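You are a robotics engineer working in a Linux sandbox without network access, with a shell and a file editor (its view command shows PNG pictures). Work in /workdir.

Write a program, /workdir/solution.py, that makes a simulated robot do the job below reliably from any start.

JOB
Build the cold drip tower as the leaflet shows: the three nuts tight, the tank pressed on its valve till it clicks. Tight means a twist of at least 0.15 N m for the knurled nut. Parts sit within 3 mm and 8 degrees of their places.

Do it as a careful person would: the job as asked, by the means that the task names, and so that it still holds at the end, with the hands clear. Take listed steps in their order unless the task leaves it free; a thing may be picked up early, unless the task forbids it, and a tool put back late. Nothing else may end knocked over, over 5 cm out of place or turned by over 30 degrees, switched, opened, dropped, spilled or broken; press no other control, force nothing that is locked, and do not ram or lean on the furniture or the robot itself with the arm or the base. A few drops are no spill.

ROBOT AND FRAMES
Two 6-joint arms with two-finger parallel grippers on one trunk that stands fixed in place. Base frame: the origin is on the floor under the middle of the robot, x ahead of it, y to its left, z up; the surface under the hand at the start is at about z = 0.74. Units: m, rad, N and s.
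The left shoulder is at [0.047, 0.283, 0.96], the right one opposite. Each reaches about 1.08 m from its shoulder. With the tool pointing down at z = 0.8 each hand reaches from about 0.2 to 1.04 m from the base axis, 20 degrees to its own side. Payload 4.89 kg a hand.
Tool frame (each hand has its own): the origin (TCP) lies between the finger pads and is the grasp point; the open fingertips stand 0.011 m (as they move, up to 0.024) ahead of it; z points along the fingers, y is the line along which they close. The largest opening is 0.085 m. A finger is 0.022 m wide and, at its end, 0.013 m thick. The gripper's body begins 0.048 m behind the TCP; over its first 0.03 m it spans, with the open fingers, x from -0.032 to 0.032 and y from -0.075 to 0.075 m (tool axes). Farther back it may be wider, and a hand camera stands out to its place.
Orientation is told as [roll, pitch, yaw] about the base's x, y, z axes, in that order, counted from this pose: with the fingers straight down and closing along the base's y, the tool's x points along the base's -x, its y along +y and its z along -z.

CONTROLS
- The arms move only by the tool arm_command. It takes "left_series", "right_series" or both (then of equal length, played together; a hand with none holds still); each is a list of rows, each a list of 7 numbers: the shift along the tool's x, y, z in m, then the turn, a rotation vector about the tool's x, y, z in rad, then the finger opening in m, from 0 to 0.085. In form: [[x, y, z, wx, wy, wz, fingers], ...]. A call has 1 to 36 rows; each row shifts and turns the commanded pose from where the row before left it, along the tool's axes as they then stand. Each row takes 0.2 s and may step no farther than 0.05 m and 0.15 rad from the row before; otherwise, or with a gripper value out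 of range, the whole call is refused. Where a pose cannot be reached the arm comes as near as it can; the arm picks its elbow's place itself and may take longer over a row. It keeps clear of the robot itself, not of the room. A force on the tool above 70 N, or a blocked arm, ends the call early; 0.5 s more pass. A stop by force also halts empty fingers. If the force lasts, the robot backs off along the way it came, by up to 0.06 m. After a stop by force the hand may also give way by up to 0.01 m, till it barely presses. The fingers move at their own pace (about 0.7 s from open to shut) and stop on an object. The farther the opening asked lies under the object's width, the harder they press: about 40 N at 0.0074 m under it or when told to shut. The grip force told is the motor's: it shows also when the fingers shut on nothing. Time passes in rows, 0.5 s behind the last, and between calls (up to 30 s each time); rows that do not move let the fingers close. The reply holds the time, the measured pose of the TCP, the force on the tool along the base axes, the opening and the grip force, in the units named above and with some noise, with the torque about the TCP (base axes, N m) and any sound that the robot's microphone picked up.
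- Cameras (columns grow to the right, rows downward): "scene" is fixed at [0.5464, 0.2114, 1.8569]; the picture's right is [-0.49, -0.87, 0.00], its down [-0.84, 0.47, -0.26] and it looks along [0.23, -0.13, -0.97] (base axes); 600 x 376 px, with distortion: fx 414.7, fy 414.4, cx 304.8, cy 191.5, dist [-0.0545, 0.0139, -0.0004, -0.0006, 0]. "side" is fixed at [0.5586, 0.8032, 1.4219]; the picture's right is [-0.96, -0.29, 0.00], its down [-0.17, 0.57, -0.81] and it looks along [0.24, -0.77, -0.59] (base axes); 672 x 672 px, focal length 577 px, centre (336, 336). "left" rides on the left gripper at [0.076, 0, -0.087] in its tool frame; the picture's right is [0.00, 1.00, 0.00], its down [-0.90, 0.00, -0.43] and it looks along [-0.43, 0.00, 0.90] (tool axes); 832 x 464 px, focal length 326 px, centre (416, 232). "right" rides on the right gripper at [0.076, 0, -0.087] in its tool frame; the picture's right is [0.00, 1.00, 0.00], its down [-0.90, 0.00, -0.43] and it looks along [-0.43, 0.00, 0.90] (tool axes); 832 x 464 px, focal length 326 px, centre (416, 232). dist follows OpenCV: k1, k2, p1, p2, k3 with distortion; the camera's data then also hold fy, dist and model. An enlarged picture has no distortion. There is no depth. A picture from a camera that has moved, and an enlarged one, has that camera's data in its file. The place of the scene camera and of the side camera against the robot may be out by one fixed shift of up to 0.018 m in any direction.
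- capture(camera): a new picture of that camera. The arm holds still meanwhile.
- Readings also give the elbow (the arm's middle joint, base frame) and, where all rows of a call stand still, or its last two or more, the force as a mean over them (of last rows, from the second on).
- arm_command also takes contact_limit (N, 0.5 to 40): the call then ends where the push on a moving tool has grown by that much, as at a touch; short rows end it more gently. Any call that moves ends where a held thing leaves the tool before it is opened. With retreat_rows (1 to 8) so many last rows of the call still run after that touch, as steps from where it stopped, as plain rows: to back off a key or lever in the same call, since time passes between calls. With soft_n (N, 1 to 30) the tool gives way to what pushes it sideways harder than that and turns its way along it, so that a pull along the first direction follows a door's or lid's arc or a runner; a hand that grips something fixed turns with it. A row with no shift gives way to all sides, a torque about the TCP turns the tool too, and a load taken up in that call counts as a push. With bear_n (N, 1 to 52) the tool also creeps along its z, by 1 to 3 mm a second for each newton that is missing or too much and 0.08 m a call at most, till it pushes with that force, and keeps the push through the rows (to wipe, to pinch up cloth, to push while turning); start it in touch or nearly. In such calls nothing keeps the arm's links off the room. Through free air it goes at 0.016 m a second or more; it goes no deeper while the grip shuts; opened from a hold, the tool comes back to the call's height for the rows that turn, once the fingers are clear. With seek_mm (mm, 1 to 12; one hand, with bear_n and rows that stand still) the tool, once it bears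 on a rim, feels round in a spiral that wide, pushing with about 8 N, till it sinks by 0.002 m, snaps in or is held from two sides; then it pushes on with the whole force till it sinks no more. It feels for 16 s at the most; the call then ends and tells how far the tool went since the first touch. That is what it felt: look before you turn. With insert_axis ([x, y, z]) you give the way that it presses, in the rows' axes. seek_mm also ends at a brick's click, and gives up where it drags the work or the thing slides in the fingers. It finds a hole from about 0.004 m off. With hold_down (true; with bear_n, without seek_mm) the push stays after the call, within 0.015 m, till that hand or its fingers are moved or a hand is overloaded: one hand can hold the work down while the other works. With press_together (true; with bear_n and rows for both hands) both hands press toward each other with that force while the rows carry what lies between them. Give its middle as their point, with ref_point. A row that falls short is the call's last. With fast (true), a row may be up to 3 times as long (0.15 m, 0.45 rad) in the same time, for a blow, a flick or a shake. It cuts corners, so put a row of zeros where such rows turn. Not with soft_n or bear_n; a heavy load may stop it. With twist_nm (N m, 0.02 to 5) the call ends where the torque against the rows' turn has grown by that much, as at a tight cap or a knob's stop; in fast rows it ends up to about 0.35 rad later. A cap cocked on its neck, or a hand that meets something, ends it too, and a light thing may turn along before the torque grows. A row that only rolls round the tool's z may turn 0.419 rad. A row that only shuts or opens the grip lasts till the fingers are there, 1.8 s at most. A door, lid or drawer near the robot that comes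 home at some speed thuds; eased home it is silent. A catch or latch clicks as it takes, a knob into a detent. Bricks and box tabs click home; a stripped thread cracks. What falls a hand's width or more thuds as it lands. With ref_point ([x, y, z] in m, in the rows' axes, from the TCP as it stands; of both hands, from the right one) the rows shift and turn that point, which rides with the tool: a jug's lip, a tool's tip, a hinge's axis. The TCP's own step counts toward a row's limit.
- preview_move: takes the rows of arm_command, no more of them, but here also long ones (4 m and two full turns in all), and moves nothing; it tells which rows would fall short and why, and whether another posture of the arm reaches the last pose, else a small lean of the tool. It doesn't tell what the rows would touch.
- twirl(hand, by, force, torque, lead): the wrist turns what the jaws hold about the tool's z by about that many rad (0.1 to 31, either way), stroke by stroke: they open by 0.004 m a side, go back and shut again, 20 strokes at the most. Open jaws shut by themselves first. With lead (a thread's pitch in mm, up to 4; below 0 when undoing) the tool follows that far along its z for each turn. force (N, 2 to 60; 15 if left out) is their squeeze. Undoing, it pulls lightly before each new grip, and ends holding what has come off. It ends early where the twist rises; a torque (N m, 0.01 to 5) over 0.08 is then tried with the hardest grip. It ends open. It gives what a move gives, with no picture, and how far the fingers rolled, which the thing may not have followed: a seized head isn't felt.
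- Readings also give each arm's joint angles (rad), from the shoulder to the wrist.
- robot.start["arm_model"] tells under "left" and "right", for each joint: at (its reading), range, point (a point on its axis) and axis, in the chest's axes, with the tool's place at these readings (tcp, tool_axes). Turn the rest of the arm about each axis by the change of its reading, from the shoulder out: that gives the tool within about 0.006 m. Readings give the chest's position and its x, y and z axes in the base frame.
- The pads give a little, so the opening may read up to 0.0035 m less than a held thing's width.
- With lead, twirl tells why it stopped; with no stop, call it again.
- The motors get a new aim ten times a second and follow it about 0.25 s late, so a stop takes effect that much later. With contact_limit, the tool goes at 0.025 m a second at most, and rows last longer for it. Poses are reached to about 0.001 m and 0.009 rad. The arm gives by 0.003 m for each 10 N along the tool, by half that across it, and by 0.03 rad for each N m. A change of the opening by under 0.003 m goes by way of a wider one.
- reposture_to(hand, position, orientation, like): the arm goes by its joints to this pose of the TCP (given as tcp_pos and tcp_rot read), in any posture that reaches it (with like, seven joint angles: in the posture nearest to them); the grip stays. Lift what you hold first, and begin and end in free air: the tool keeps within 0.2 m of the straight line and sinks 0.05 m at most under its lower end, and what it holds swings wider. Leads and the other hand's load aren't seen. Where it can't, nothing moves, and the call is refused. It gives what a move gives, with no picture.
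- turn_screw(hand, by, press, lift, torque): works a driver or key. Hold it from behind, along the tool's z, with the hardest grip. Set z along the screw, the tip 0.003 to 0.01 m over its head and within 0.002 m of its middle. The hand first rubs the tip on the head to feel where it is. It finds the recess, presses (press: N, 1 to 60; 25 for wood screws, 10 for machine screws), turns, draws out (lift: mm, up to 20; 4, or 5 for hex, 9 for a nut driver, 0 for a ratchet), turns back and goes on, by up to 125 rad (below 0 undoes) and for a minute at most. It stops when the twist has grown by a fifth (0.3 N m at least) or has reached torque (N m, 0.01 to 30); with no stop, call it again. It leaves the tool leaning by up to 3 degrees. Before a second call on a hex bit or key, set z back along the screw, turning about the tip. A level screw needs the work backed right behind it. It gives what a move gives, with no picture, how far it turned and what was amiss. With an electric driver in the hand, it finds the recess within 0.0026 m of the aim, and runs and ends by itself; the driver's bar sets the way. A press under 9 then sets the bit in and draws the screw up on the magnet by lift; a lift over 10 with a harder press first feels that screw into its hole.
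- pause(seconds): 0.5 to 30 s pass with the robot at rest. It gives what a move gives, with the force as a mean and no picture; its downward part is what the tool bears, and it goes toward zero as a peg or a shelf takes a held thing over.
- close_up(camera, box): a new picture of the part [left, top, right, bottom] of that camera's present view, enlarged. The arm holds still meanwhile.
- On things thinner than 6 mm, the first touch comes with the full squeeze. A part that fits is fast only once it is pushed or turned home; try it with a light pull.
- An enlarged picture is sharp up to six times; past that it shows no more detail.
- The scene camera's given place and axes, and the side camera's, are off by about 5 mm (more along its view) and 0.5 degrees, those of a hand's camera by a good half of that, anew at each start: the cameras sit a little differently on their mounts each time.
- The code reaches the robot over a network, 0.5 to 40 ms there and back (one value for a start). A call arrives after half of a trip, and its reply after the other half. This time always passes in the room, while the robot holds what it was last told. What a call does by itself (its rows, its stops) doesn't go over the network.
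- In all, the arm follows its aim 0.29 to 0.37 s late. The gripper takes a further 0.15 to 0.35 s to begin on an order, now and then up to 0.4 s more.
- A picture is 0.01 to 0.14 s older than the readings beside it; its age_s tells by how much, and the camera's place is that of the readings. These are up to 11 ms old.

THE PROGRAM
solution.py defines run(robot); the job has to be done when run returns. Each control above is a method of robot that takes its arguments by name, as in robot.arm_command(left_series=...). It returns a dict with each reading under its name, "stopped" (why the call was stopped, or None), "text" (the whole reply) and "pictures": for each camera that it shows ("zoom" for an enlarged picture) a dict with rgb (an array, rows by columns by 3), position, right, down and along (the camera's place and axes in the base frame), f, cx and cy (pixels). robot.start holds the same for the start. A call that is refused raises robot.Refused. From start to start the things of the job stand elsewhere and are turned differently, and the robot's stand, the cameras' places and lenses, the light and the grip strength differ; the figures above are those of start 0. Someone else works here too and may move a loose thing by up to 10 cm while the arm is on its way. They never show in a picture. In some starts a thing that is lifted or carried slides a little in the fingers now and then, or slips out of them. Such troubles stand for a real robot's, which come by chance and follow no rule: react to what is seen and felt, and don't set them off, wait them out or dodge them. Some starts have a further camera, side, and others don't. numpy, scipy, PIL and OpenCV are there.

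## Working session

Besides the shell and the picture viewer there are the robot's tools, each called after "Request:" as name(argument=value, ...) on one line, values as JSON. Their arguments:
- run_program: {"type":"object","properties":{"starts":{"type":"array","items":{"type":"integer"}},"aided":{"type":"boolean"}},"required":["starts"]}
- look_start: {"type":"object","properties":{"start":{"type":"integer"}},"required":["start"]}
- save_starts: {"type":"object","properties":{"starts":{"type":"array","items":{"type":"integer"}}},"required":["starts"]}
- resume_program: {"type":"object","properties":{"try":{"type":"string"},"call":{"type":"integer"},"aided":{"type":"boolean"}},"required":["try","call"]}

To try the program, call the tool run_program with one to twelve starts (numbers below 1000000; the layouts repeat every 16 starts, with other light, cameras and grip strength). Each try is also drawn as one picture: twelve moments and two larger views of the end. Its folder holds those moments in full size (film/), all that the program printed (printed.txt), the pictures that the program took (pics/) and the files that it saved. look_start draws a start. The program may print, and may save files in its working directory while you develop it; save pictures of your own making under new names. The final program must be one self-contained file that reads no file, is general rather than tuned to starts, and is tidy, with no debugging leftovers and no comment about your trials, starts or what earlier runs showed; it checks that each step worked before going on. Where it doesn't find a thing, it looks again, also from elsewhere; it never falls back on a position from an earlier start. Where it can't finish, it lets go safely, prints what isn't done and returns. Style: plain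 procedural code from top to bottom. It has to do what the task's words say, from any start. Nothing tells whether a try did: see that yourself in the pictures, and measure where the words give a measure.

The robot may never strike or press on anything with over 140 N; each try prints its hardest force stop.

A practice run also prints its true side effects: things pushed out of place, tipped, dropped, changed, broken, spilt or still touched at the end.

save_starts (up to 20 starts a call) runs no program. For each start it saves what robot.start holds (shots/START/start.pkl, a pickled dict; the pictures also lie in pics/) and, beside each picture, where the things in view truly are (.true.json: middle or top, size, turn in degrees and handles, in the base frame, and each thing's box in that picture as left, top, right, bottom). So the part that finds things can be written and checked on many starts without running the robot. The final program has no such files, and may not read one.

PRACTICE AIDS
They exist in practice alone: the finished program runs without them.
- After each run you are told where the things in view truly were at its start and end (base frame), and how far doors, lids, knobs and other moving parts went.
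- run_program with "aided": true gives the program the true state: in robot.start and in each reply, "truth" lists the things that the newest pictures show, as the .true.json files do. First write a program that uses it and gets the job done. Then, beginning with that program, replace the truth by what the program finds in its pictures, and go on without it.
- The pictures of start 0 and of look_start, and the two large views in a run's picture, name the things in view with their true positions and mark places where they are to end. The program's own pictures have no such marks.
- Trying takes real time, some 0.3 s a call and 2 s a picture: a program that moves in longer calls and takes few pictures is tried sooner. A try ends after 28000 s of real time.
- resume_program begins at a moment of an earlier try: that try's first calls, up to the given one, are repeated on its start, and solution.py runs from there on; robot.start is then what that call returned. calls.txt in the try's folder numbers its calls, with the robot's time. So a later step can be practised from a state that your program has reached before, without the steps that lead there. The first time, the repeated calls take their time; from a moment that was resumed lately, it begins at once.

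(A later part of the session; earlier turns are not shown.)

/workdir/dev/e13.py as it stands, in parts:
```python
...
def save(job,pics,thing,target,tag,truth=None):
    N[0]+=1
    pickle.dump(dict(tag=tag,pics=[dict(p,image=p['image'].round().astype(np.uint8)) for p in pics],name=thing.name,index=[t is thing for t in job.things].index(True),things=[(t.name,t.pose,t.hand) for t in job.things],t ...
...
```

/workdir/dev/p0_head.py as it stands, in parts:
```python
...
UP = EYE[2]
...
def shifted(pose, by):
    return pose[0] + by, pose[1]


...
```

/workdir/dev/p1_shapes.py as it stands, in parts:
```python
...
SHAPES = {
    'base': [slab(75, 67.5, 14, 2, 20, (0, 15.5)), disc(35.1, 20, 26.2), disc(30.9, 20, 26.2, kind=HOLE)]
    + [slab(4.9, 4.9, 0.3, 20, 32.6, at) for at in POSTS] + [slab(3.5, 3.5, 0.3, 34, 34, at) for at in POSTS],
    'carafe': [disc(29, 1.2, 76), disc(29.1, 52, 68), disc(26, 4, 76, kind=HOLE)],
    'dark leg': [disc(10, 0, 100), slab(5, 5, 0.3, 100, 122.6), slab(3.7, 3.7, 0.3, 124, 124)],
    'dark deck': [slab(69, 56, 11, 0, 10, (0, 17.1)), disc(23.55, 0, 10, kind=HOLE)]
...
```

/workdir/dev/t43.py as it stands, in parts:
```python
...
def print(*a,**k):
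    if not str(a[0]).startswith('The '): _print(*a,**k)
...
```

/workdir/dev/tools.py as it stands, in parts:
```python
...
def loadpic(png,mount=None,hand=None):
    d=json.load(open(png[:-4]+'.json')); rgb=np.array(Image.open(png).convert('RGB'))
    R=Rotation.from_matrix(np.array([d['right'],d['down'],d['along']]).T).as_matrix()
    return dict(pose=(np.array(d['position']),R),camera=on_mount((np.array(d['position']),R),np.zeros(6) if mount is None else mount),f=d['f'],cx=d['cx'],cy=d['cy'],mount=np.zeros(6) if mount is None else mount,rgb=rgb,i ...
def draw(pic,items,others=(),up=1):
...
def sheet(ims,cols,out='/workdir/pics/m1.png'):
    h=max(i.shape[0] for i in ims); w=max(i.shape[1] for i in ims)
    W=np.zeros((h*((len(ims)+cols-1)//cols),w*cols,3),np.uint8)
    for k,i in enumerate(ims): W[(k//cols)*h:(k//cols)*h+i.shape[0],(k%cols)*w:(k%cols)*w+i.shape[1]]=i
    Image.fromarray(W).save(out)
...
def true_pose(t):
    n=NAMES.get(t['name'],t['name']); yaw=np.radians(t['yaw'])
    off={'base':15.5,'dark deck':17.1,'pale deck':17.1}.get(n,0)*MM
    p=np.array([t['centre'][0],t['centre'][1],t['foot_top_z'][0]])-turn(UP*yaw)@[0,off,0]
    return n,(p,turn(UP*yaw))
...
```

Request:
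run_program(starts=[300,301,302,303,304,305,306,307,308,309,310,311])

```text
start 300: the program ran to its end; ended at 1712 s after 740 calls; force stops 0; side effects: none; picture: runs/044_start300/film.png
truly, at the start (base frame, m): tower base middle [0.811, 0.015, 0.757], turned -90.0 degrees; dark leg middle [0.928, -0.185, 0.807], turned -90.0 degrees; pale leg middle [0.866, -0.185, 0.798], turned -90.0 degrees; dark leg middle [0.928, -0.265, 0.807], turned -90.0 degrees; pale leg middle [0.866, -0.265, 0.798], turned -90.0 degrees; dark leg middle [0.928, -0.345, 0.807], turned -90.0 degrees; pale leg middle [0.866, -0.345, 0.798], turned -90.0 degrees; dark deck middle [0.866, 0.333, 0.766], turned -92.0 degrees; pale deck middle [0.716, 0.338, 0.766], turned -92.0 degrees; coffee carafe middle [1.115, -0.379, 0.778], turned -117.0 degrees; filter cup middle [0.682, -0.061, 0.773], turned -37.0 degrees; filter sieve middle [0.897, -0.516, 0.767], turned -74.0 degrees; shower plate middle [0.68, 0.201, 0.756], turned -61.0 degrees; drip valve middle [0.962, 0.047, 0.761], turned -73.0 degrees; tank lid middle [0.772, -0.268, 0.756], turned -160.0 degrees; knurled nut middle [1.027, 0.065, 0.748], turned 31.0 degrees
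truly, at the end (base frame, m): tower base middle [0.776, 0.069, 0.757], turned -90.0 degrees; dark leg middle [0.816, 0.069, 0.822], turned -93.0 degrees; pale leg middle [0.816, 0.069, 0.923], turned -97.0 degrees; dark leg middle [0.741, 0.121, 0.822], turned -94.0 degrees; pale leg middle [0.741, 0.12, 0.924], turned -98.0 degrees; dark leg middle [0.741, 0.017, 0.822], turned -94.0 degrees; pale leg middle [0.741, 0.017, 0.924], turned -99.0 degrees; dark deck middle [0.777, 0.069, 0.865], turned -90.0 degrees; pale deck middle [0.778, 0.068, 0.96], turned -90.0 degrees; coffee carafe middle [0.76, 0.069, 0.798], turned -132.0 degrees; filter cup middle [0.76, 0.069, 0.878], turned -67.0 degrees; filter sieve middle [0.76, 0.069, 0.876], turned -15.0 degrees; shower plate middle [0.76, 0.069, 0.917], turned -62.0 degrees; drip valve middle [0.761, 0.069, 0.966], turned -87.0 degrees; tank lid middle [0.761, 0.068, 1.061], turned -128.0 degrees; knurled nut middle [0.741, 0.017, 0.973], turned -49.0 degrees
The base is in place.
The carafe is in place.
The dark leg is in place.
The dark leg is in place.
The dark leg is in place.
The dark deck is in place.
The cup is in place.
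The sieve is in place.
The plate is in place.
The pale leg is in place.
The pale leg is in place.
The pale leg is in place.
The pale deck is in place.
The nut is in place.
The nut is in place.
The nut is in place.
The valve is in place.
The tank is in place.
The lid is in place.

start 301: the program ran to its end; ended at 1081 s after 728 calls; force stops 0; side effects: none; picture: runs/044_start301/film.png
truly, at the start (base frame, m): tower base middle [0.679, 0.014, 0.757], turned 95.0 degrees; dark leg middle [0.928, -0.185, 0.807], turned -90.0 degrees; pale leg middle [0.866, -0.185, 0.798], turned -90.0 degrees; dark leg middle [0.928, -0.265, 0.807], turned -90.0 degrees; pale leg middle [0.866, -0.265, 0.798], turned -90.0 degrees; dark leg middle [0.928, -0.345, 0.807], turned -90.0 degrees; pale leg middle [0.866, -0.345, 0.798], turned -90.0 degrees; dark deck middle [0.875, 0.33, 0.766], turned -90.0 degrees; pale deck middle [0.725, 0.33, 0.766], turned -90.0 degrees; coffee carafe middle [0.929, -0.502, 0.778], turned 19.0 degrees; filter cup middle [0.819, 0.012, 0.773], turned 162.0 degrees; filter sieve middle [0.661, -0.449, 0.767], turned -167.0 degrees; shower plate middle [0.863, 0.095, 0.751], turned -89.0 degrees; drip valve middle [0.77, -0.458, 0.761], turned 161.0 degrees; tank lid middle [1.115, -0.306, 0.751], turned -101.0 degrees; knurled nut middle [0.845, -0.066, 0.748], turned 113.0 degrees
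truly, at the end (base frame, m): tower base middle [0.758, -0.007, 0.757], turned -81.0 degrees; dark leg middle [0.798, -0.001, 0.822], turned -81.0 degrees; pale leg middle [0.798, 0.0, 0.923], turned -81.0 degrees; dark leg middle [0.714, 0.039, 0.822], turned -80.0 degrees; pale leg middle [0.714, 0.039, 0.923], turned -80.0 degrees; dark leg middle [0.731, -0.064, 0.822], turned -81.0 degrees; pale leg middle [0.731, -0.064, 0.923], turned -80.0 degrees; dark deck middle [0.759, -0.007, 0.865], turned -80.0 degrees; pale deck middle [0.76, -0.006, 0.96], turned -81.0 degrees; coffee carafe middle [0.742, -0.01, 0.798], turned 57.0 degrees; filter cup middle [0.742, -0.009, 0.878], turned 172.0 degrees; filter sieve middle [0.743, -0.008, 0.876], turned -130.0 degrees; shower plate middle [0.743, -0.009, 0.916], turned -96.0 degrees; drip valve middle [0.77, -0.458, 0.761], turned 161.0 degrees; tank lid middle [1.115, -0.306, 0.751], turned -101.0 degrees; knurled nut middle [0.794, -0.016, 0.973], turned -175.0 degrees
The base is in place.
The carafe is in place.
The dark leg is in place.
The dark leg is in place.
The dark leg is in place.
The dark deck is in place.
The cup is in place.
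The sieve is in place.
The plate is in place.
The pale leg is in place.
The pale leg is in place.
The pale leg is in place.
The pale deck is in place.
Stopped: a nut does not come tight. Not in place: tank, lid, valve, nut, nut, nut

start 302: the program ran to its end; ended at 1758 s after 764 calls; force stops 0; side effects: none; picture: runs/044_start302/film.png
truly, at the start (base frame, m): tower base middle [0.815, 0.025, 0.757], turned -99.0 degrees; dark leg middle [0.928, -0.185, 0.807], turned -90.0 degrees; pale leg middle [0.866, -0.185, 0.798], turned -90.0 degrees; dark leg middle [0.928, -0.265, 0.807], turned -90.0 degrees; pale leg middle [0.866, -0.265, 0.798], turned -90.0 degrees; dark leg middle [0.928, -0.345, 0.807], turned -90.0 degrees; pale leg middle [0.866, -0.345, 0.798], turned -90.0 degrees; dark deck middle [0.875, 0.33, 0.766], turned -90.0 degrees; pale deck middle [0.725, 0.33, 0.766], turned -90.0 degrees; coffee carafe middle [0.673, -0.063, 0.778], turned -114.0 degrees; filter cup middle [0.977, -0.039, 0.773], turned -173.0 degrees; filter sieve middle [0.62, -0.338, 0.767], turned 172.0 degrees; shower plate middle [0.672, 0.106, 0.751], turned -6.0 degrees; drip valve middle [0.79, -0.449, 0.761], turned -57.0 degrees; tank lid middle [0.744, -0.259, 0.756], turned -87.0 degrees; knurled nut middle [0.634, 0.037, 0.748], turned -97.0 degrees
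truly, at the end (base frame, m): tower base middle [0.775, 0.045, 0.757], turned -90.0 degrees; dark leg middle [0.815, 0.044, 0.822], turned -93.0 degrees; pale leg middle [0.815, 0.044, 0.923], turned -97.0 degrees; dark leg middle [0.74, 0.097, 0.822], turned -94.0 degrees; pale leg middle [0.74, 0.097, 0.923], turned -99.0 degrees; dark leg middle [0.739, -0.007, 0.822], turned -94.0 degrees; pale leg middle [0.74, -0.007, 0.924], turned -99.0 degrees; dark deck middle [0.777, 0.045, 0.865], turned -90.0 degrees; pale deck middle [0.777, 0.045, 0.96], turned -89.0 degrees; coffee carafe middle [0.76, 0.044, 0.798], turned -90.0 degrees; filter cup middle [0.759, 0.044, 0.878], turned -159.0 degrees; filter sieve middle [0.76, 0.046, 0.876], turned -158.0 degrees; shower plate middle [0.76, 0.044, 0.917], turned 40.0 degrees; drip valve middle [0.759, 0.044, 0.966], turned -14.0 degrees; tank lid middle [0.759, 0.044, 1.061], turned -65.0 degrees; knurled nut middle [0.815, 0.044, 0.973], turned -134.0 degrees
The base is in place.
The carafe is in place.
The dark leg is in place.
The dark leg is in place.
The dark leg is in place.
The dark deck is in place.
The cup is in place.
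The sieve is in place.
The plate is in place.
The pale leg is in place.
The pale leg is in place.
The pale leg is in place.
The pale deck is in place.
The nut is in place.
The nut is in place.
The nut is in place.
The valve is in place.
The tank is in place.
The lid is in place.

start 303: the program ran to its end; ended at 1591 s after 686 calls; force stops 0; side effects: none; picture: runs/044_start303/film.png
truly, at the start (base frame, m): tower base middle [0.842, 0.02, 0.757], turned -89.0 degrees; dark leg middle [0.928, -0.185, 0.807], turned -90.0 degrees; pale leg middle [0.866, -0.185, 0.798], turned -90.0 degrees; dark leg middle [0.928, -0.265, 0.807], turned -90.0 degrees; pale leg middle [0.866, -0.265, 0.798], turned -90.0 degrees; dark leg middle [0.928, -0.345, 0.807], turned -90.0 degrees; pale leg middle [0.866, -0.345, 0.798], turned -90.0 degrees; dark deck middle [0.864, 0.34, 0.766], turned -88.0 degrees; pale deck middle [0.714, 0.333, 0.766], turned -88.0 degrees; coffee carafe middle [1.0, -0.505, 0.778], turned -98.0 degrees; filter cup middle [0.681, -0.311, 0.778], turned -138.0 degrees; filter sieve middle [0.706, -0.451, 0.767], turned 97.0 degrees; shower plate middle [0.652, -0.011, 0.751], turned -68.0 degrees; drip valve middle [0.681, -0.08, 0.761], turned 33.0 degrees; tank lid middle [0.867, -0.472, 0.751], turned -20.0 degrees; knurled nut middle [0.72, 0.022, 0.748], turned -92.0 degrees
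truly, at the end (base frame, m): tower base middle [0.787, 0.08, 0.757], turned -90.0 degrees; dark leg middle [0.828, 0.08, 0.822], turned -94.0 degrees; pale leg middle [0.827, 0.08, 0.924], turned -8.0 degrees; dark leg middle [0.752, 0.132, 0.822], turned -94.0 degrees; pale leg middle [0.752, 0.132, 0.923], turned -99.0 degrees; dark leg middle [0.752, 0.028, 0.822], turned -94.0 degrees; pale leg middle [0.752, 0.028, 0.923], turned -99.0 degrees; dark deck middle [0.789, 0.08, 0.865], turned -90.0 degrees; pale deck middle [0.788, 0.081, 0.96], turned -89.0 degrees; coffee carafe middle [0.772, 0.08, 0.798], turned -9.0 degrees; filter cup middle [0.771, 0.08, 0.878], turned -108.0 degrees; filter sieve middle [0.771, 0.08, 0.876], turned 145.0 degrees; shower plate middle [0.771, 0.08, 0.917], turned -53.0 degrees; drip valve middle [0.771, 0.08, 0.966], turned 50.0 degrees; tank lid middle [0.77, 0.081, 1.061], turned 26.0 degrees; knurled nut middle [0.752, 0.132, 0.973], turned -123.0 degrees
The base is in place.
The carafe is in place.
The dark leg is in place.
The dark leg is in place.
The dark leg is in place.
The dark deck is in place.
The cup is in place.
The sieve is in place.
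The plate is in place.
The pale leg is in place.
The pale leg is in place.
The pale leg is in place.
The pale deck is in place.
The nut is in place.
The nut is in place.
The nut is in place.
The valve is in place.
The tank is in place.
The lid is in place.

start 304: the program ran to its end; ended at 1542 s after 645 calls; force stops 0; side effects: none; picture: runs/044_start304/film.png
truly, at the start (base frame, m): tower base middle [0.834, 0.031, 0.757], turned -79.0 degrees; dark leg middle [0.91, -0.179, 0.807], turned -88.0 degrees; pale leg middle [0.848, -0.181, 0.798], turned -88.0 degrees; dark leg middle [0.914, -0.258, 0.807], turned -88.0 degrees; pale leg middle [0.852, -0.261, 0.798], turned -88.0 degrees; dark leg middle [0.917, -0.338, 0.807], turned -88.0 degrees; pale leg middle [0.855, -0.341, 0.798], turned -88.0 degrees; dark deck middle [0.875, 0.33, 0.766], turned -90.0 degrees; pale deck middle [0.725, 0.33, 0.766], turned -90.0 degrees; coffee carafe middle [0.726, -0.363, 0.783], turned -49.0 degrees; filter cup middle [1.045, -0.066, 0.773], turned -162.0 degrees; filter sieve middle [0.695, -0.001, 0.767], turned -128.0 degrees; shower plate middle [0.64, 0.092, 0.751], turned 161.0 degrees; drip valve middle [0.93, -0.461, 0.761], turned -33.0 degrees; tank lid middle [0.675, -0.27, 0.756], turned 45.0 degrees; knurled nut middle [0.827, 0.209, 0.753], turned 39.0 degrees
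truly, at the end (base frame, m): tower base middle [0.788, 0.08, 0.757], turned -90.0 degrees; dark leg middle [0.828, 0.08, 0.822], turned -93.0 degrees; pale leg middle [0.828, 0.08, 0.924], turned -6.0 degrees; dark leg middle [0.753, 0.132, 0.822], turned -94.0 degrees; pale leg middle [0.753, 0.132, 0.923], turned -98.0 degrees; dark leg middle [0.752, 0.028, 0.822], turned -94.0 degrees; pale leg middle [0.752, 0.028, 0.924], turned -99.0 degrees; dark deck middle [0.789, 0.08, 0.865], turned -90.0 degrees; pale deck middle [0.789, 0.081, 0.96], turned -90.0 degrees; coffee carafe middle [0.773, 0.08, 0.798], turned -19.0 degrees; filter cup middle [0.772, 0.08, 0.878], turned -162.0 degrees; filter sieve middle [0.772, 0.081, 0.876], turned -125.0 degrees; shower plate middle [0.772, 0.081, 0.917], turned 162.0 degrees; drip valve middle [0.771, 0.081, 0.966], turned 13.0 degrees; tank lid middle [0.771, 0.082, 1.061], turned 75.0 degrees; knurled nut middle [0.753, 0.132, 0.973], turned 42.0 degrees
The base is in place.
The carafe is in place.
The dark leg is in place.
The dark leg is in place.
The dark leg is in place.
The dark deck is in place.
The cup is in place.
The sieve is in place.
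The plate is in place.
The pale leg is in place.
The pale leg is in place.
The pale leg is in place.
The pale deck is in place.
The nut is in place.
The nut is in place.
The nut is in place.
The valve is in place.
The tank is in place.
The lid is in place.

start 305: the program ran to its end; ended at 1598 s after 655 calls; force stops 0; side effects: none; picture: runs/044_start305/film.png
truly, at the start (base frame, m): tower base middle [0.842, 0.03, 0.757], turned 147.0 degrees; dark leg middle [0.928, -0.135, 0.807], turned -90.0 degrees; pale leg middle [0.866, -0.135, 0.798], turned -90.0 degrees; dark leg middle [0.928, -0.215, 0.807], turned -90.0 degrees; pale leg middle [0.866, -0.215, 0.798], turned -90.0 degrees; dark leg middle [0.928, -0.295, 0.807], turned -90.0 degrees; pale leg middle [0.866, -0.295, 0.798], turned -90.0 degrees; dark deck middle [0.875, 0.38, 0.766], turned -90.0 degrees; pale deck middle [0.725, 0.38, 0.766], turned -90.0 degrees; coffee carafe middle [1.026, -0.245, 0.778], turned -41.0 degrees; filter cup middle [0.669, -0.299, 0.778], turned 75.0 degrees; filter sieve middle [0.61, -0.095, 0.767], turned 139.0 degrees; shower plate middle [0.803, 0.19, 0.751], turned 149.0 degrees; drip valve middle [0.984, 0.01, 0.761], turned -30.0 degrees; tank lid middle [0.779, -0.304, 0.756], turned 7.0 degrees; knurled nut middle [0.971, 0.287, 0.75], turned 44.0 degrees
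truly, at the end (base frame, m): tower base middle [0.812, 0.128, 0.757], turned -90.0 degrees; dark leg middle [0.852, 0.128, 0.822], turned -92.0 degrees; pale leg middle [0.852, 0.128, 0.923], turned -96.0 degrees; dark leg middle [0.776, 0.18, 0.822], turned -94.0 degrees; pale leg middle [0.776, 0.18, 0.924], turned -98.0 degrees; dark leg middle [0.776, 0.076, 0.822], turned -94.0 degrees; pale leg middle [0.776, 0.076, 0.923], turned -98.0 degrees; dark deck middle [0.813, 0.128, 0.865], turned -90.0 degrees; pale deck middle [0.813, 0.128, 0.96], turned -89.0 degrees; coffee carafe middle [0.796, 0.128, 0.798], turned -13.0 degrees; filter cup middle [0.796, 0.128, 0.878], turned 105.0 degrees; filter sieve middle [0.796, 0.128, 0.876], turned 155.0 degrees; shower plate middle [0.796, 0.128, 0.916], turned 133.0 degrees; drip valve middle [0.796, 0.128, 0.966], turned -1.0 degrees; tank lid middle [0.796, 0.128, 1.061], turned 37.0 degrees; knurled nut middle [0.776, 0.076, 0.973], turned -13.0 degrees
The base is in place.
The carafe is in place.
The dark leg is in place.
The dark leg is in place.
The dark leg is in place.
The dark deck is in place.
The cup is in place.
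The sieve is in place.
The plate is in place.
The pale leg is in place.
The pale leg is in place.
The pale leg is in place.
The pale deck is in place.
The nut is in place.
The nut is in place.
The nut is in place.
The valve is in place.
The tank is in place.
The lid is in place.

start 306: the program ran to its end; ended at 1551 s after 685 calls; force stops 0; side effects: none; picture: runs/044_start306/film.png
truly, at the start (base frame, m): tower base middle [0.858, 0.033, 0.757], turned -50.0 degrees; dark leg middle [0.928, -0.185, 0.807], turned -90.0 degrees; pale leg middle [0.866, -0.185, 0.798], turned -90.0 degrees; dark leg middle [0.928, -0.265, 0.807], turned -90.0 degrees; pale leg middle [0.866, -0.265, 0.798], turned -90.0 degrees; dark leg middle [0.928, -0.345, 0.807], turned -90.0 degrees; pale leg middle [0.866, -0.345, 0.798], turned -90.0 degrees; dark deck middle [0.894, 0.325, 0.766], turned -89.0 degrees; pale deck middle [0.745, 0.322, 0.766], turned -89.0 degrees; coffee carafe middle [0.785, -0.353, 0.783], turned -90.0 degrees; filter cup middle [1.099, -0.274, 0.773], turned -12.0 degrees; filter sieve middle [0.814, -0.497, 0.767], turned -57.0 degrees; shower plate middle [0.683, 0.087, 0.751], turned 160.0 degrees; drip valve middle [0.67, -0.094, 0.761], turned 133.0 degrees; tank lid middle [0.724, -0.25, 0.756], turned 37.0 degrees; knurled nut middle [0.68, -0.003, 0.748], turned 11.0 degrees
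truly, at the end (base frame, m): tower base middle [0.788, 0.067, 0.757], turned -90.0 degrees; dark leg middle [0.828, 0.067, 0.822], turned -93.0 degrees; pale leg middle [0.827, 0.068, 0.924], turned -97.0 degrees; dark leg middle [0.752, 0.119, 0.822], turned -94.0 degrees; pale leg middle [0.752, 0.119, 0.923], turned -98.0 degrees; dark leg middle [0.752, 0.015, 0.822], turned -94.0 degrees; pale leg middle [0.752, 0.015, 0.923], turned -99.0 degrees; dark deck middle [0.789, 0.067, 0.865], turned -90.0 degrees; pale deck middle [0.789, 0.066, 0.96], turned -89.0 degrees; coffee carafe middle [0.773, 0.067, 0.798], turned -60.0 degrees; filter cup middle [0.772, 0.067, 0.878], turned 2.0 degrees; filter sieve middle [0.772, 0.068, 0.876], turned -14.0 degrees; shower plate middle [0.771, 0.067, 0.916], turned -171.0 degrees; drip valve middle [0.772, 0.066, 0.966], turned 150.0 degrees; tank lid middle [0.771, 0.066, 1.061], turned 68.0 degrees; knurled nut middle [0.827, 0.068, 0.973], turned -25.0 degrees
The base is in place.
The carafe is in place.
The dark leg is in place.
The dark leg is in place.
The dark leg is in place.
The dark deck is in place.
The cup is in place.
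The sieve is in place.
The plate is in place.
The pale leg is in place.
The pale leg is in place.
The pale leg is in place.
The pale deck is in place.
The nut is in place.
The nut is in place.
The nut is in place.
The valve is in place.
The tank is in place.
The lid is in place.

start 307: the program ran to its end; ended at 1523 s after 660 calls; force stops 0; side effects: none; picture: runs/044_start307/film.png
truly, at the start (base frame, m): tower base middle [0.842, 0.006, 0.757], turned 160.0 degrees; dark leg middle [0.928, -0.185, 0.807], turned -90.0 degrees; pale leg middle [0.866, -0.185, 0.798], turned -90.0 degrees; dark leg middle [0.928, -0.265, 0.807], turned -90.0 degrees; pale leg middle [0.866, -0.265, 0.798], turned -90.0 degrees; dark leg middle [0.928, -0.345, 0.807], turned -90.0 degrees; pale leg middle [0.866, -0.345, 0.798], turned -90.0 degrees; dark deck middle [0.875, 0.33, 0.766], turned -90.0 degrees; pale deck middle [0.725, 0.33, 0.766], turned -90.0 degrees; coffee carafe middle [0.774, -0.285, 0.783], turned 19.0 degrees; filter cup middle [1.032, -0.421, 0.773], turned 152.0 degrees; filter sieve middle [0.788, -0.505, 0.767], turned 34.0 degrees; shower plate middle [0.738, 0.207, 0.756], turned 127.0 degrees; drip valve middle [0.682, -0.006, 0.761], turned -151.0 degrees; tank lid middle [0.641, -0.429, 0.751], turned -149.0 degrees; knurled nut middle [0.798, 0.142, 0.748], turned -89.0 degrees
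truly, at the end (base frame, m): tower base middle [0.787, 0.068, 0.757], turned -90.0 degrees; dark leg middle [0.828, 0.068, 0.822], turned -93.0 degrees; pale leg middle [0.827, 0.068, 0.924], turned -97.0 degrees; dark leg middle [0.752, 0.12, 0.822], turned -94.0 degrees; pale leg middle [0.752, 0.12, 0.924], turned -98.0 degrees; dark leg middle [0.752, 0.016, 0.822], turned -94.0 degrees; pale leg middle [0.752, 0.016, 0.923], turned -98.0 degrees; dark deck middle [0.789, 0.068, 0.865], turned -90.0 degrees; pale deck middle [0.789, 0.069, 0.96], turned -89.0 degrees; coffee carafe middle [0.772, 0.069, 0.798], turned 48.0 degrees; filter cup middle [0.771, 0.068, 0.878], turned -163.0 degrees; filter sieve middle [0.769, 0.068, 0.876], turned 76.0 degrees; shower plate middle [0.77, 0.068, 0.916], turned 142.0 degrees; drip valve middle [0.771, 0.069, 0.966], turned -165.0 degrees; tank lid middle [0.77, 0.069, 1.061], turned -102.0 degrees; knurled nut middle [0.752, 0.12, 0.973], turned -76.0 degrees
The base is in place.
The carafe is in place.
The dark leg is in place.
The dark leg is in place.
The dark leg is in place.
The dark deck is in place.
The cup is in place.
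The sieve is in place.
The plate is in place.
The pale leg is in place.
The pale leg is in place.
The pale leg is in place.
The pale deck is in place.
The nut is in place.
The nut is in place.
The nut is in place.
The valve is in place.
The tank is in place.
The lid is in place.

start 308: the program ran to its end; ended at 1985 s after 901 calls; force stops 0; side effects: none; picture: runs/044_start308/film.png
truly, at the start (base frame, m): tower base middle [0.791, 0.033, 0.757], turned -102.0 degrees; dark leg middle [0.928, -0.135, 0.807], turned -90.0 degrees; pale leg middle [0.866, -0.135, 0.798], turned -90.0 degrees; dark leg middle [0.928, -0.215, 0.807], turned -90.0 degrees; pale leg middle [0.866, -0.215, 0.798], turned -90.0 degrees; dark leg middle [0.928, -0.295, 0.807], turned -90.0 degrees; pale leg middle [0.866, -0.295, 0.798], turned -90.0 degrees; dark deck middle [0.875, 0.38, 0.766], turned -90.0 degrees; pale deck middle [0.725, 0.38, 0.766], turned -90.0 degrees; coffee carafe middle [0.86, -0.406, 0.778], turned -137.0 degrees; filter cup middle [1.064, -0.23, 0.773], turned 157.0 degrees; filter sieve middle [0.676, -0.302, 0.772], turned -152.0 degrees; shower plate middle [0.929, 0.182, 0.751], turned -67.0 degrees; drip valve middle [0.656, -0.026, 0.761], turned 44.0 degrees; tank lid middle [0.758, -0.434, 0.751], turned 83.0 degrees; knurled nut middle [1.001, 0.019, 0.748], turned -5.0 degrees
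truly, at the end (base frame, m): tower base middle [0.812, 0.128, 0.757], turned -90.0 degrees; dark leg middle [0.852, 0.128, 0.822], turned -94.0 degrees; pale leg middle [0.852, 0.129, 0.924], turned -98.0 degrees; dark leg middle [0.777, 0.18, 0.822], turned -94.0 degrees; pale leg middle [0.777, 0.18, 0.923], turned -98.0 degrees; dark leg middle [0.776, 0.076, 0.822], turned -94.0 degrees; pale leg middle [0.776, 0.076, 0.923], turned -99.0 degrees; dark deck middle [0.813, 0.128, 0.865], turned -90.0 degrees; pale deck middle [0.814, 0.128, 0.96], turned -90.0 degrees; coffee carafe middle [0.797, 0.128, 0.798], turned -92.0 degrees; filter cup middle [0.796, 0.128, 0.878], turned 173.0 degrees; filter sieve middle [0.796, 0.129, 0.876], turned -123.0 degrees; shower plate middle [0.796, 0.128, 0.917], turned 9.0 degrees; drip valve middle [0.797, 0.128, 0.966], turned 61.0 degrees; tank lid middle [0.796, 0.128, 1.061], turned 128.0 degrees; knurled nut middle [0.852, 0.129, 0.973], turned 74.0 degrees
The base is in place.
The carafe is in place.
The dark leg is in place.
The dark leg is in place.
The dark leg is in place.
The dark deck is in place.
The cup is in place.
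The sieve is in place.
The plate is in place.
The pale leg is in place.
The pale leg is in place.
The pale leg is in place.
The pale deck is in place.
The nut is in place.
The nut is in place.
The nut is in place.
The valve is in place.
The tank is in place.
The lid is in place.

start 309: the program ran to its end; ended at 1503 s after 649 calls; force stops 0; side effects: none; picture: runs/044_start309/film.png
truly, at the start (base frame, m): tower base middle [0.806, 0.043, 0.757], turned 76.0 degrees; dark leg middle [0.928, -0.185, 0.807], turned -90.0 degrees; pale leg middle [0.866, -0.185, 0.798], turned -90.0 degrees; dark leg middle [0.928, -0.265, 0.807], turned -90.0 degrees; pale leg middle [0.866, -0.265, 0.798], turned -90.0 degrees; dark leg middle [0.928, -0.345, 0.807], turned -90.0 degrees; pale leg middle [0.866, -0.345, 0.798], turned -90.0 degrees; dark deck middle [0.872, 0.324, 0.766], turned -91.0 degrees; pale deck middle [0.722, 0.328, 0.766], turned -91.0 degrees; coffee carafe middle [0.801, -0.272, 0.783], turned 42.0 degrees; filter cup middle [1.046, -0.247, 0.773], turned -84.0 degrees; filter sieve middle [0.895, -0.098, 0.767], turned -61.0 degrees; shower plate middle [0.668, 0.066, 0.751], turned -137.0 degrees; drip valve middle [0.642, -0.019, 0.761], turned 23.0 degrees; tank lid middle [0.703, -0.319, 0.756], turned -16.0 degrees; knurled nut middle [0.989, 0.026, 0.748], turned -112.0 degrees
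truly, at the end (base frame, m): tower base middle [0.788, 0.079, 0.757], turned -90.0 degrees; dark leg middle [0.829, 0.079, 0.822], turned -93.0 degrees; pale leg middle [0.829, 0.079, 0.923], turned -6.0 degrees; dark leg middle [0.752, 0.131, 0.822], turned -93.0 degrees; pale leg middle [0.752, 0.131, 0.923], turned -98.0 degrees; dark leg middle [0.753, 0.027, 0.822], turned -94.0 degrees; pale leg middle [0.753, 0.027, 0.923], turned -98.0 degrees; dark deck middle [0.79, 0.079, 0.865], turned -90.0 degrees; pale deck middle [0.791, 0.08, 0.96], turned -89.0 degrees; coffee carafe middle [0.773, 0.079, 0.798], turned 75.0 degrees; filter cup middle [0.772, 0.078, 0.878], turned -68.0 degrees; filter sieve middle [0.772, 0.079, 0.876], turned -63.0 degrees; shower plate middle [0.772, 0.079, 0.916], turned -137.0 degrees; drip valve middle [0.773, 0.08, 0.966], turned 39.0 degrees; tank lid middle [0.772, 0.08, 1.061], turned 13.0 degrees; knurled nut middle [0.752, 0.131, 0.973], turned -154.0 degrees
The base is in place.
The carafe is in place.
The dark leg is in place.
The dark leg is in place.
The dark leg is in place.
The dark deck is in place.
The cup is in place.
The sieve is in place.
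The plate is in place.
The pale leg is in place.
The pale leg is in place.
The pale leg is in place.
The pale deck is in place.
The nut is in place.
The nut is in place.
The nut is in place.
The valve is in place.
The tank is in place.
The lid is in place.

start 310: the program ran to its end; ended at 1482 s after 611 calls; force stops 0; side effects: none; picture: runs/044_start310/film.png
truly, at the start (base frame, m): tower base middle [0.822, -0.028, 0.757], turned -78.0 degrees; dark leg middle [0.928, -0.185, 0.807], turned -90.0 degrees; pale leg middle [0.866, -0.185, 0.798], turned -90.0 degrees; dark leg middle [0.928, -0.265, 0.807], turned -90.0 degrees; pale leg middle [0.866, -0.265, 0.798], turned -90.0 degrees; dark leg middle [0.928, -0.345, 0.807], turned -90.0 degrees; pale leg middle [0.866, -0.345, 0.798], turned -90.0 degrees; dark deck middle [0.861, 0.341, 0.766], turned -90.0 degrees; pale deck middle [0.711, 0.342, 0.766], turned -90.0 degrees; coffee carafe middle [0.761, -0.3, 0.783], turned -64.0 degrees; filter cup middle [0.683, -0.078, 0.773], turned 162.0 degrees; filter sieve middle [0.815, -0.175, 0.772], turned -22.0 degrees; shower plate middle [0.662, 0.12, 0.751], turned 179.0 degrees; drip valve middle [0.734, -0.218, 0.766], turned -66.0 degrees; tank lid middle [0.718, -0.446, 0.751], turned 4.0 degrees; knurled nut middle [0.985, 0.362, 0.748], turned -12.0 degrees
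truly, at the end (base frame, m): tower base middle [0.8, 0.091, 0.757], turned -90.0 degrees; dark leg middle [0.841, 0.092, 0.822], turned -93.0 degrees; pale leg middle [0.841, 0.092, 0.923], turned -7.0 degrees; dark leg middle [0.765, 0.143, 0.822], turned -93.0 degrees; pale leg middle [0.765, 0.143, 0.924], turned -98.0 degrees; dark leg middle [0.765, 0.039, 0.822], turned -94.0 degrees; pale leg middle [0.765, 0.039, 0.923], turned -98.0 degrees; dark deck middle [0.802, 0.091, 0.865], turned -90.0 degrees; pale deck middle [0.802, 0.092, 0.96], turned -89.0 degrees; coffee carafe middle [0.785, 0.091, 0.798], turned -33.0 degrees; filter cup middle [0.785, 0.092, 0.878], turned 177.0 degrees; filter sieve middle [0.784, 0.092, 0.876], turned -9.0 degrees; shower plate middle [0.784, 0.092, 0.916], turned -151.0 degrees; drip valve middle [0.785, 0.092, 0.966], turned -32.0 degrees; tank lid middle [0.785, 0.092, 1.061], turned 49.0 degrees; knurled nut middle [0.841, 0.092, 0.973], turned -57.0 degrees
The base is in place.
The carafe is in place.
The dark leg is in place.
The dark leg is in place.
The dark leg is in place.
The dark deck is in place.
The cup is in place.
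The sieve is in place.
The plate is in place.
The pale leg is in place.
The pale leg is in place.
The pale leg is in place.
The pale deck is in place.
The nut is in place.
The nut is in place.
The nut is in place.
The valve is in place.
The tank is in place.
The lid is in place.

start 311: the program ran to its end; ended at 1478 s after 641 calls; force stops 0; side effects: none; picture: runs/044_start311/film.png
truly, at the start (base frame, m): tower base middle [0.79, 0.099, 0.757], turned -110.0 degrees; dark leg middle [0.928, -0.085, 0.807], turned -90.0 degrees; pale leg middle [0.866, -0.085, 0.798], turned -90.0 degrees; dark leg middle [0.928, -0.165, 0.807], turned -90.0 degrees; pale leg middle [0.866, -0.165, 0.798], turned -90.0 degrees; dark leg middle [0.928, -0.245, 0.807], turned -90.0 degrees; pale leg middle [0.866, -0.245, 0.798], turned -90.0 degrees; dark deck middle [0.88, 0.437, 0.766], turned -88.0 degrees; pale deck middle [0.731, 0.433, 0.766], turned -88.0 degrees; coffee carafe middle [0.69, -0.155, 0.783], turned -69.0 degrees; filter cup middle [0.964, 0.026, 0.773], turned -50.0 degrees; filter sieve middle [0.792, -0.188, 0.772], turned 3.0 degrees; shower plate middle [0.786, 0.245, 0.751], turned 161.0 degrees; drip valve middle [0.672, -0.266, 0.766], turned -5.0 degrees; tank lid middle [0.892, -0.394, 0.751], turned -111.0 degrees; knurled nut middle [0.966, 0.239, 0.748], turned 171.0 degrees
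truly, at the end (base frame, m): tower base middle [0.812, 0.129, 0.757], turned -90.0 degrees; dark leg middle [0.852, 0.129, 0.822], turned -92.0 degrees; pale leg middle [0.851, 0.129, 0.924], turned -96.0 degrees; dark leg middle [0.776, 0.18, 0.822], turned -94.0 degrees; pale leg middle [0.776, 0.18, 0.923], turned -98.0 degrees; dark leg middle [0.777, 0.076, 0.822], turned -94.0 degrees; pale leg middle [0.777, 0.077, 0.924], turned -99.0 degrees; dark deck middle [0.813, 0.129, 0.865], turned -90.0 degrees; pale deck middle [0.813, 0.128, 0.96], turned -89.0 degrees; coffee carafe middle [0.796, 0.128, 0.798], turned -54.0 degrees; filter cup middle [0.796, 0.129, 0.878], turned -63.0 degrees; filter sieve middle [0.797, 0.129, 0.876], turned 22.0 degrees; shower plate middle [0.797, 0.129, 0.917], turned -167.0 degrees; drip valve middle [0.796, 0.128, 0.966], turned 29.0 degrees; tank lid middle [0.796, 0.128, 1.061], turned -64.0 degrees; knurled nut middle [0.851, 0.129, 0.973], turned 151.0 degrees
The base is in place.
The carafe is in place.
The dark leg is in place.
The dark leg is in place.
The dark leg is in place.
The dark deck is in place.
The cup is in place.
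The sieve is in place.
The plate is in place.
The pale leg is in place.
The pale leg is in place.
The pale leg is in place.
The pale deck is in place.
The nut is in place.
The nut is in place.
The nut is in place.
The valve is in place.
The tank is in place.
The lid is in place.
```

```bash
cd /workdir; cd runs/044_start301; ls | head; wc -l calls.txt; tail -150 calls.txt | cut -c1-170 | awk 'NR%1==0' | head -160; ls pics/*.png | tail -40
```

```text
calls.txt
film
film.png
pics
printed.txt
solution.py
728 calls.txt
579 880.1 s arm_command
580 881.1 s arm_command
581 883.0 s arm_command
582 884.2 s arm_command
583 884.2 s close_up
584 884.3 s close_up
585 885.5 s arm_command
586 886.5 s arm_command
587 887.5 s arm_command
588 888.5 s arm_command
589 888.5 s close_up
590 888.5 s close_up
591 889.7 s arm_command
592 890.7 s arm_command
593 891.7 s arm_command
594 892.6 s arm_command
595 893.6 s arm_command
596 894.6 s arm_command
597 896.5 s arm_command
598 897.7 s arm_command
599 897.7 s close_up
600 897.8 s close_up
601 899.0 s arm_command
602 900.0 s arm_command
603 901.0 s arm_command
604 902.0 s arm_command
605 903.0 s arm_command
606 904.0 s arm_command
607 904.0 s close_up
608 904.0 s close_up
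609 905.2 s arm_command
610 906.2 s arm_command
611 907.1 s arm_command
612 908.1 s arm_command
613 909.1 s arm_command
614 911.0 s arm_command
615 912.4 s arm_command
616 914.4 s arm_command
617 914.4 s close_up
618 914.4 s close_up
619 917.0 s arm_command
620 919.6 s arm_command
621 919.6 s close_up
622 920.7 s arm_command
623 923.1 s arm_command
624 924.1 s arm_command
625 925.1 s arm_command
626 926.1 s arm_command
627 927.0 s arm_command
628 928.0 s arm_command
629 929.0 s arm_command
630 930.4 s arm_command
631 931.6 s arm_command
632 934.2 s arm_command
633 938.4 s arm_command
634 940.6 s arm_command
635 940.6 s close_up
636 940.6 s close_up
637 941.9 s arm_command
638 943.5 s arm_command
639 944.4 s arm_command
640 945.4 s arm_command
641 945.4 s close_up
642 945.5 s close_up
643 946.7 s arm_command
644 947.7 s arm_command
645 948.6 s arm_command
646 949.6 s arm_command
647 951.7 s arm_command
648 952.9 s arm_command
649 954.9 s arm_command
650 954.9 s close_up
651 955.0 s close_up
652 957.4 s arm_command
653 960.1 s arm_command
654 960.1 s close_up
655 961.2 s arm_command
656 963.6 s arm_command
657 964.6 s arm_command
658 965.6 s arm_command
659 966.5 s arm_command
660 967.9 s arm_command
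661 969.9 s arm_command
662 972.2 s arm_command
663 976.5 s arm_command
664 978.7 s arm_command
665 978.7 s close_up
666 978.7 s close_up
667 980.0 s arm_command
668 981.6 s arm_command
669 982.6 s arm_command
670 982.6 s close_up
671 982.6 s close_up
672 983.9 s arm_command
673 984.9 s arm_command
674 985.9 s arm_command
675 986.8 s arm_command
676 989.2 s arm_command
677 991.0 s arm_command
678 993.0 s arm_command
679 993.0 s close_up
680 993.0 s close_up
681 996.9 s arm_command
682 1000.1 s arm_command
683 1002.7 s arm_command
684 1003.7 s arm_command
685 1004.7 s arm_command
686 1007.1 s twirl
687 1009.1 s twirl
688 1011.2 s twirl
689 1013.3 s twirl
690 1014.7 s arm_command
691 1016.7 s arm_command
692 1019.6 s arm_command
693 1019.6 s close_up
694 1019.6 s close_up
695 1022.8 s arm_command
696 1024.6 s arm_command
697 1027.4 s arm_command
698 1028.4 s arm_command
699 1029.4 s arm_command
700 1030.4 s arm_command
701 1033.1 s twirl
702 1035.2 s twirl
703 1037.3 s twirl
704 1039.4 s twirl
705 1040.8 s arm_command
706 1042.8 s arm_command
707 1045.6 s arm_command
708 1045.6 s close_up
709 1045.6 s close_up
710 1048.9 s arm_command
711 1050.9 s arm_command
712 1053.5 s arm_command
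713 1054.5 s arm_command
714 1055.4 s arm_command
715 1056.4 s arm_command
716 1057.4 s arm_command
717 1058.4 s arm_command
718 1061.1 s twirl
719 1063.2 s twirl
720 1065.3 s twirl
721 1067.4 s twirl
722 1068.8 s arm_command
723 1070.8 s arm_command
724 1073.6 s arm_command
725 1073.6 s close_up
726 1073.7 s close_up
727 1076.5 s arm_command
728 1081.0 s arm_command
pics/587_zoom.png
pics/595_zoom.png
pics/596_zoom.png
pics/604_zoom.png
pics/605_zoom.png
pics/608_zoom.png
pics/619_zoom.png
pics/620_zoom.png
pics/625_zoom.png
pics/626_zoom.png
pics/633_zoom.png
pics/634_zoom.png
pics/639_zoom.png
pics/640_zoom.png
pics/649_zoom.png
pics/650_zoom.png
pics/657_zoom.png
pics/658_zoom.png
pics/668_zoom.png
pics/669_zoom.png
pics/672_zoom.png
pics/686_zoom.png
pics/687_zoom.png
pics/692_zoom.png
pics/693_zoom.png
pics/701_zoom.png
pics/702_zoom.png
pics/706_zoom.png
pics/717_zoom.png
pics/718_zoom.png
pics/722_zoom.png
pics/723_zoom.png
pics/731_zoom.png
pics/732_zoom.png
pics/746_zoom.png
pics/747_zoom.png
pics/761_zoom.png
pics/762_zoom.png
pics/779_zoom.png
pics/780_zoom.png
```

View /workdir/runs/044_start301/film.png

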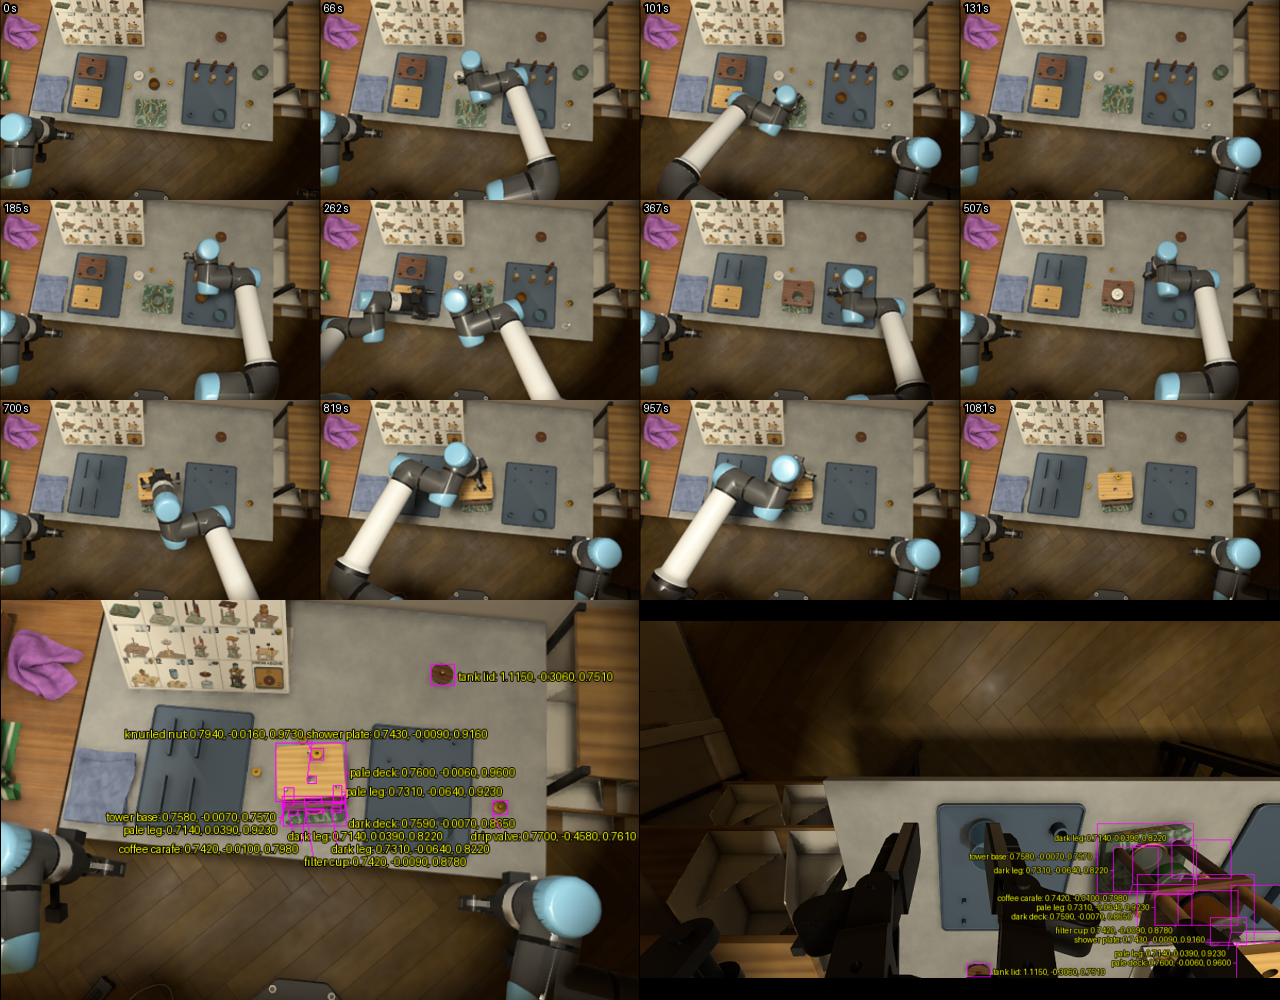

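```bash
cd /workdir/runs/044_start301; python3 - <<'E'
import glob,json
from PIL import Image, ImageDraw
fs=sorted(glob.glob('pics/*_zoom.png'))[-56:]
W=Image.new('RGB',(8*240,7*140))
for k,f in enumerate(fs):
    im=Image.open(f).convert('RGB').rotate(180).resize((240,134)); d=ImageDraw.Draw(im); d.text((2,2),f[5:8],fill=(0,255,255))
    W.paste(im,((k%8)*240,(k//8)*140))
W.save('/workdir/pics/m1.png')
E
```

```text
(no output)
```

View /workdir/pics/m1.png

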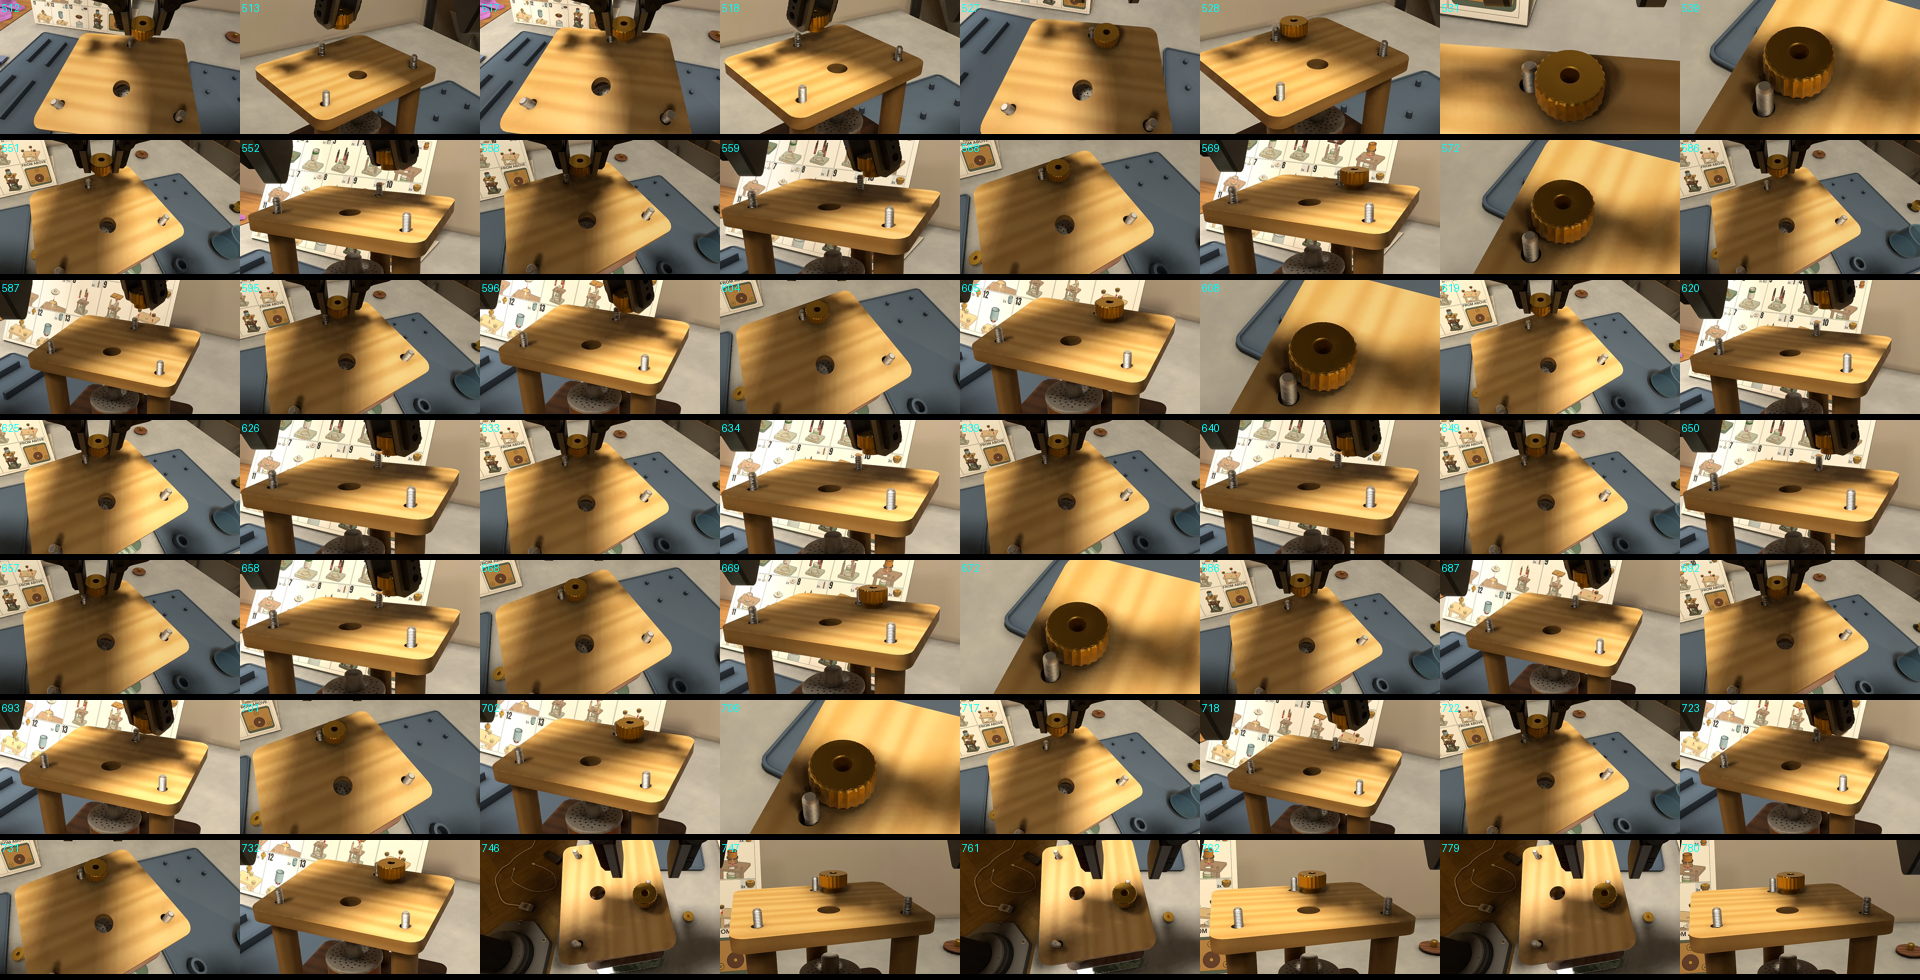

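```bash
cd /workdir/dev; cat > t69.py <<'E'
from tools import *
from PIL import ImageDraw
run='/workdir/runs/044_start301'
fs=sorted(glob.glob(run+'/pics/*_zoom.png'))
base=true_pose(dict(name='tower base',centre=[0.758,-0.007,0],foot_top_z=[0.74],yaw=-80.6))[1]
items=lambda n:[(SHAPES['base'],base),(SHAPES['dark deck'],shifted(base,0.12*UP))]+([(SHAPES['pale deck'],shifted(base,0.215*UP))] if n>=440 else [])
sel=[f for f in fs if int(f.split('/')[-1][:3])<520]
print([f.split('/')[-1][:3] for f in sel])
sel=sel[int(sys.argv[1]):int(sys.argv[2]) or None]
ims=[]
for f in sel:
    n=int(f.split('/')[-1][:3]); p=loadpic(f); p['hands']=[]
    im=Image.fromarray(draw(p,items(n))[::-1,::-1]).resize((416,232)); ImageDraw.Draw(im).text((2,2),str(n),fill=(255,0,0)); ims.append(np.array(im))
sheet(ims,4)
E
python3 t69.py -20 0
```

```text
['025', '038', '048', '053', '067', '075', '079', '094', '095', '101', '102', '113', '114', '117', '130', '131', '136', '137', '146', '147', '151', '162', '163', '169', '170', '180', '181', '184', '194', '195', '200', '201', '211', '212', '216', '227', '228', '233', '234', '243', '244', '247', '259', '260', '267', '268', '277', '278', '281', '293', '294', '301', '302', '312', '313', '317', '329', '330', '337', '338', '350', '351', '354', '364', '365', '371', '372', '381', '382', '385', '396', '397', '400', '401', '408', '409', '412', '422', '423', '428', '429', '437', '438', '442', '452', '453', '457', '458', '466', '467', '470', '481', '482', '489', '490', '497', '498', '501', '512', '513', '517', '518']
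```

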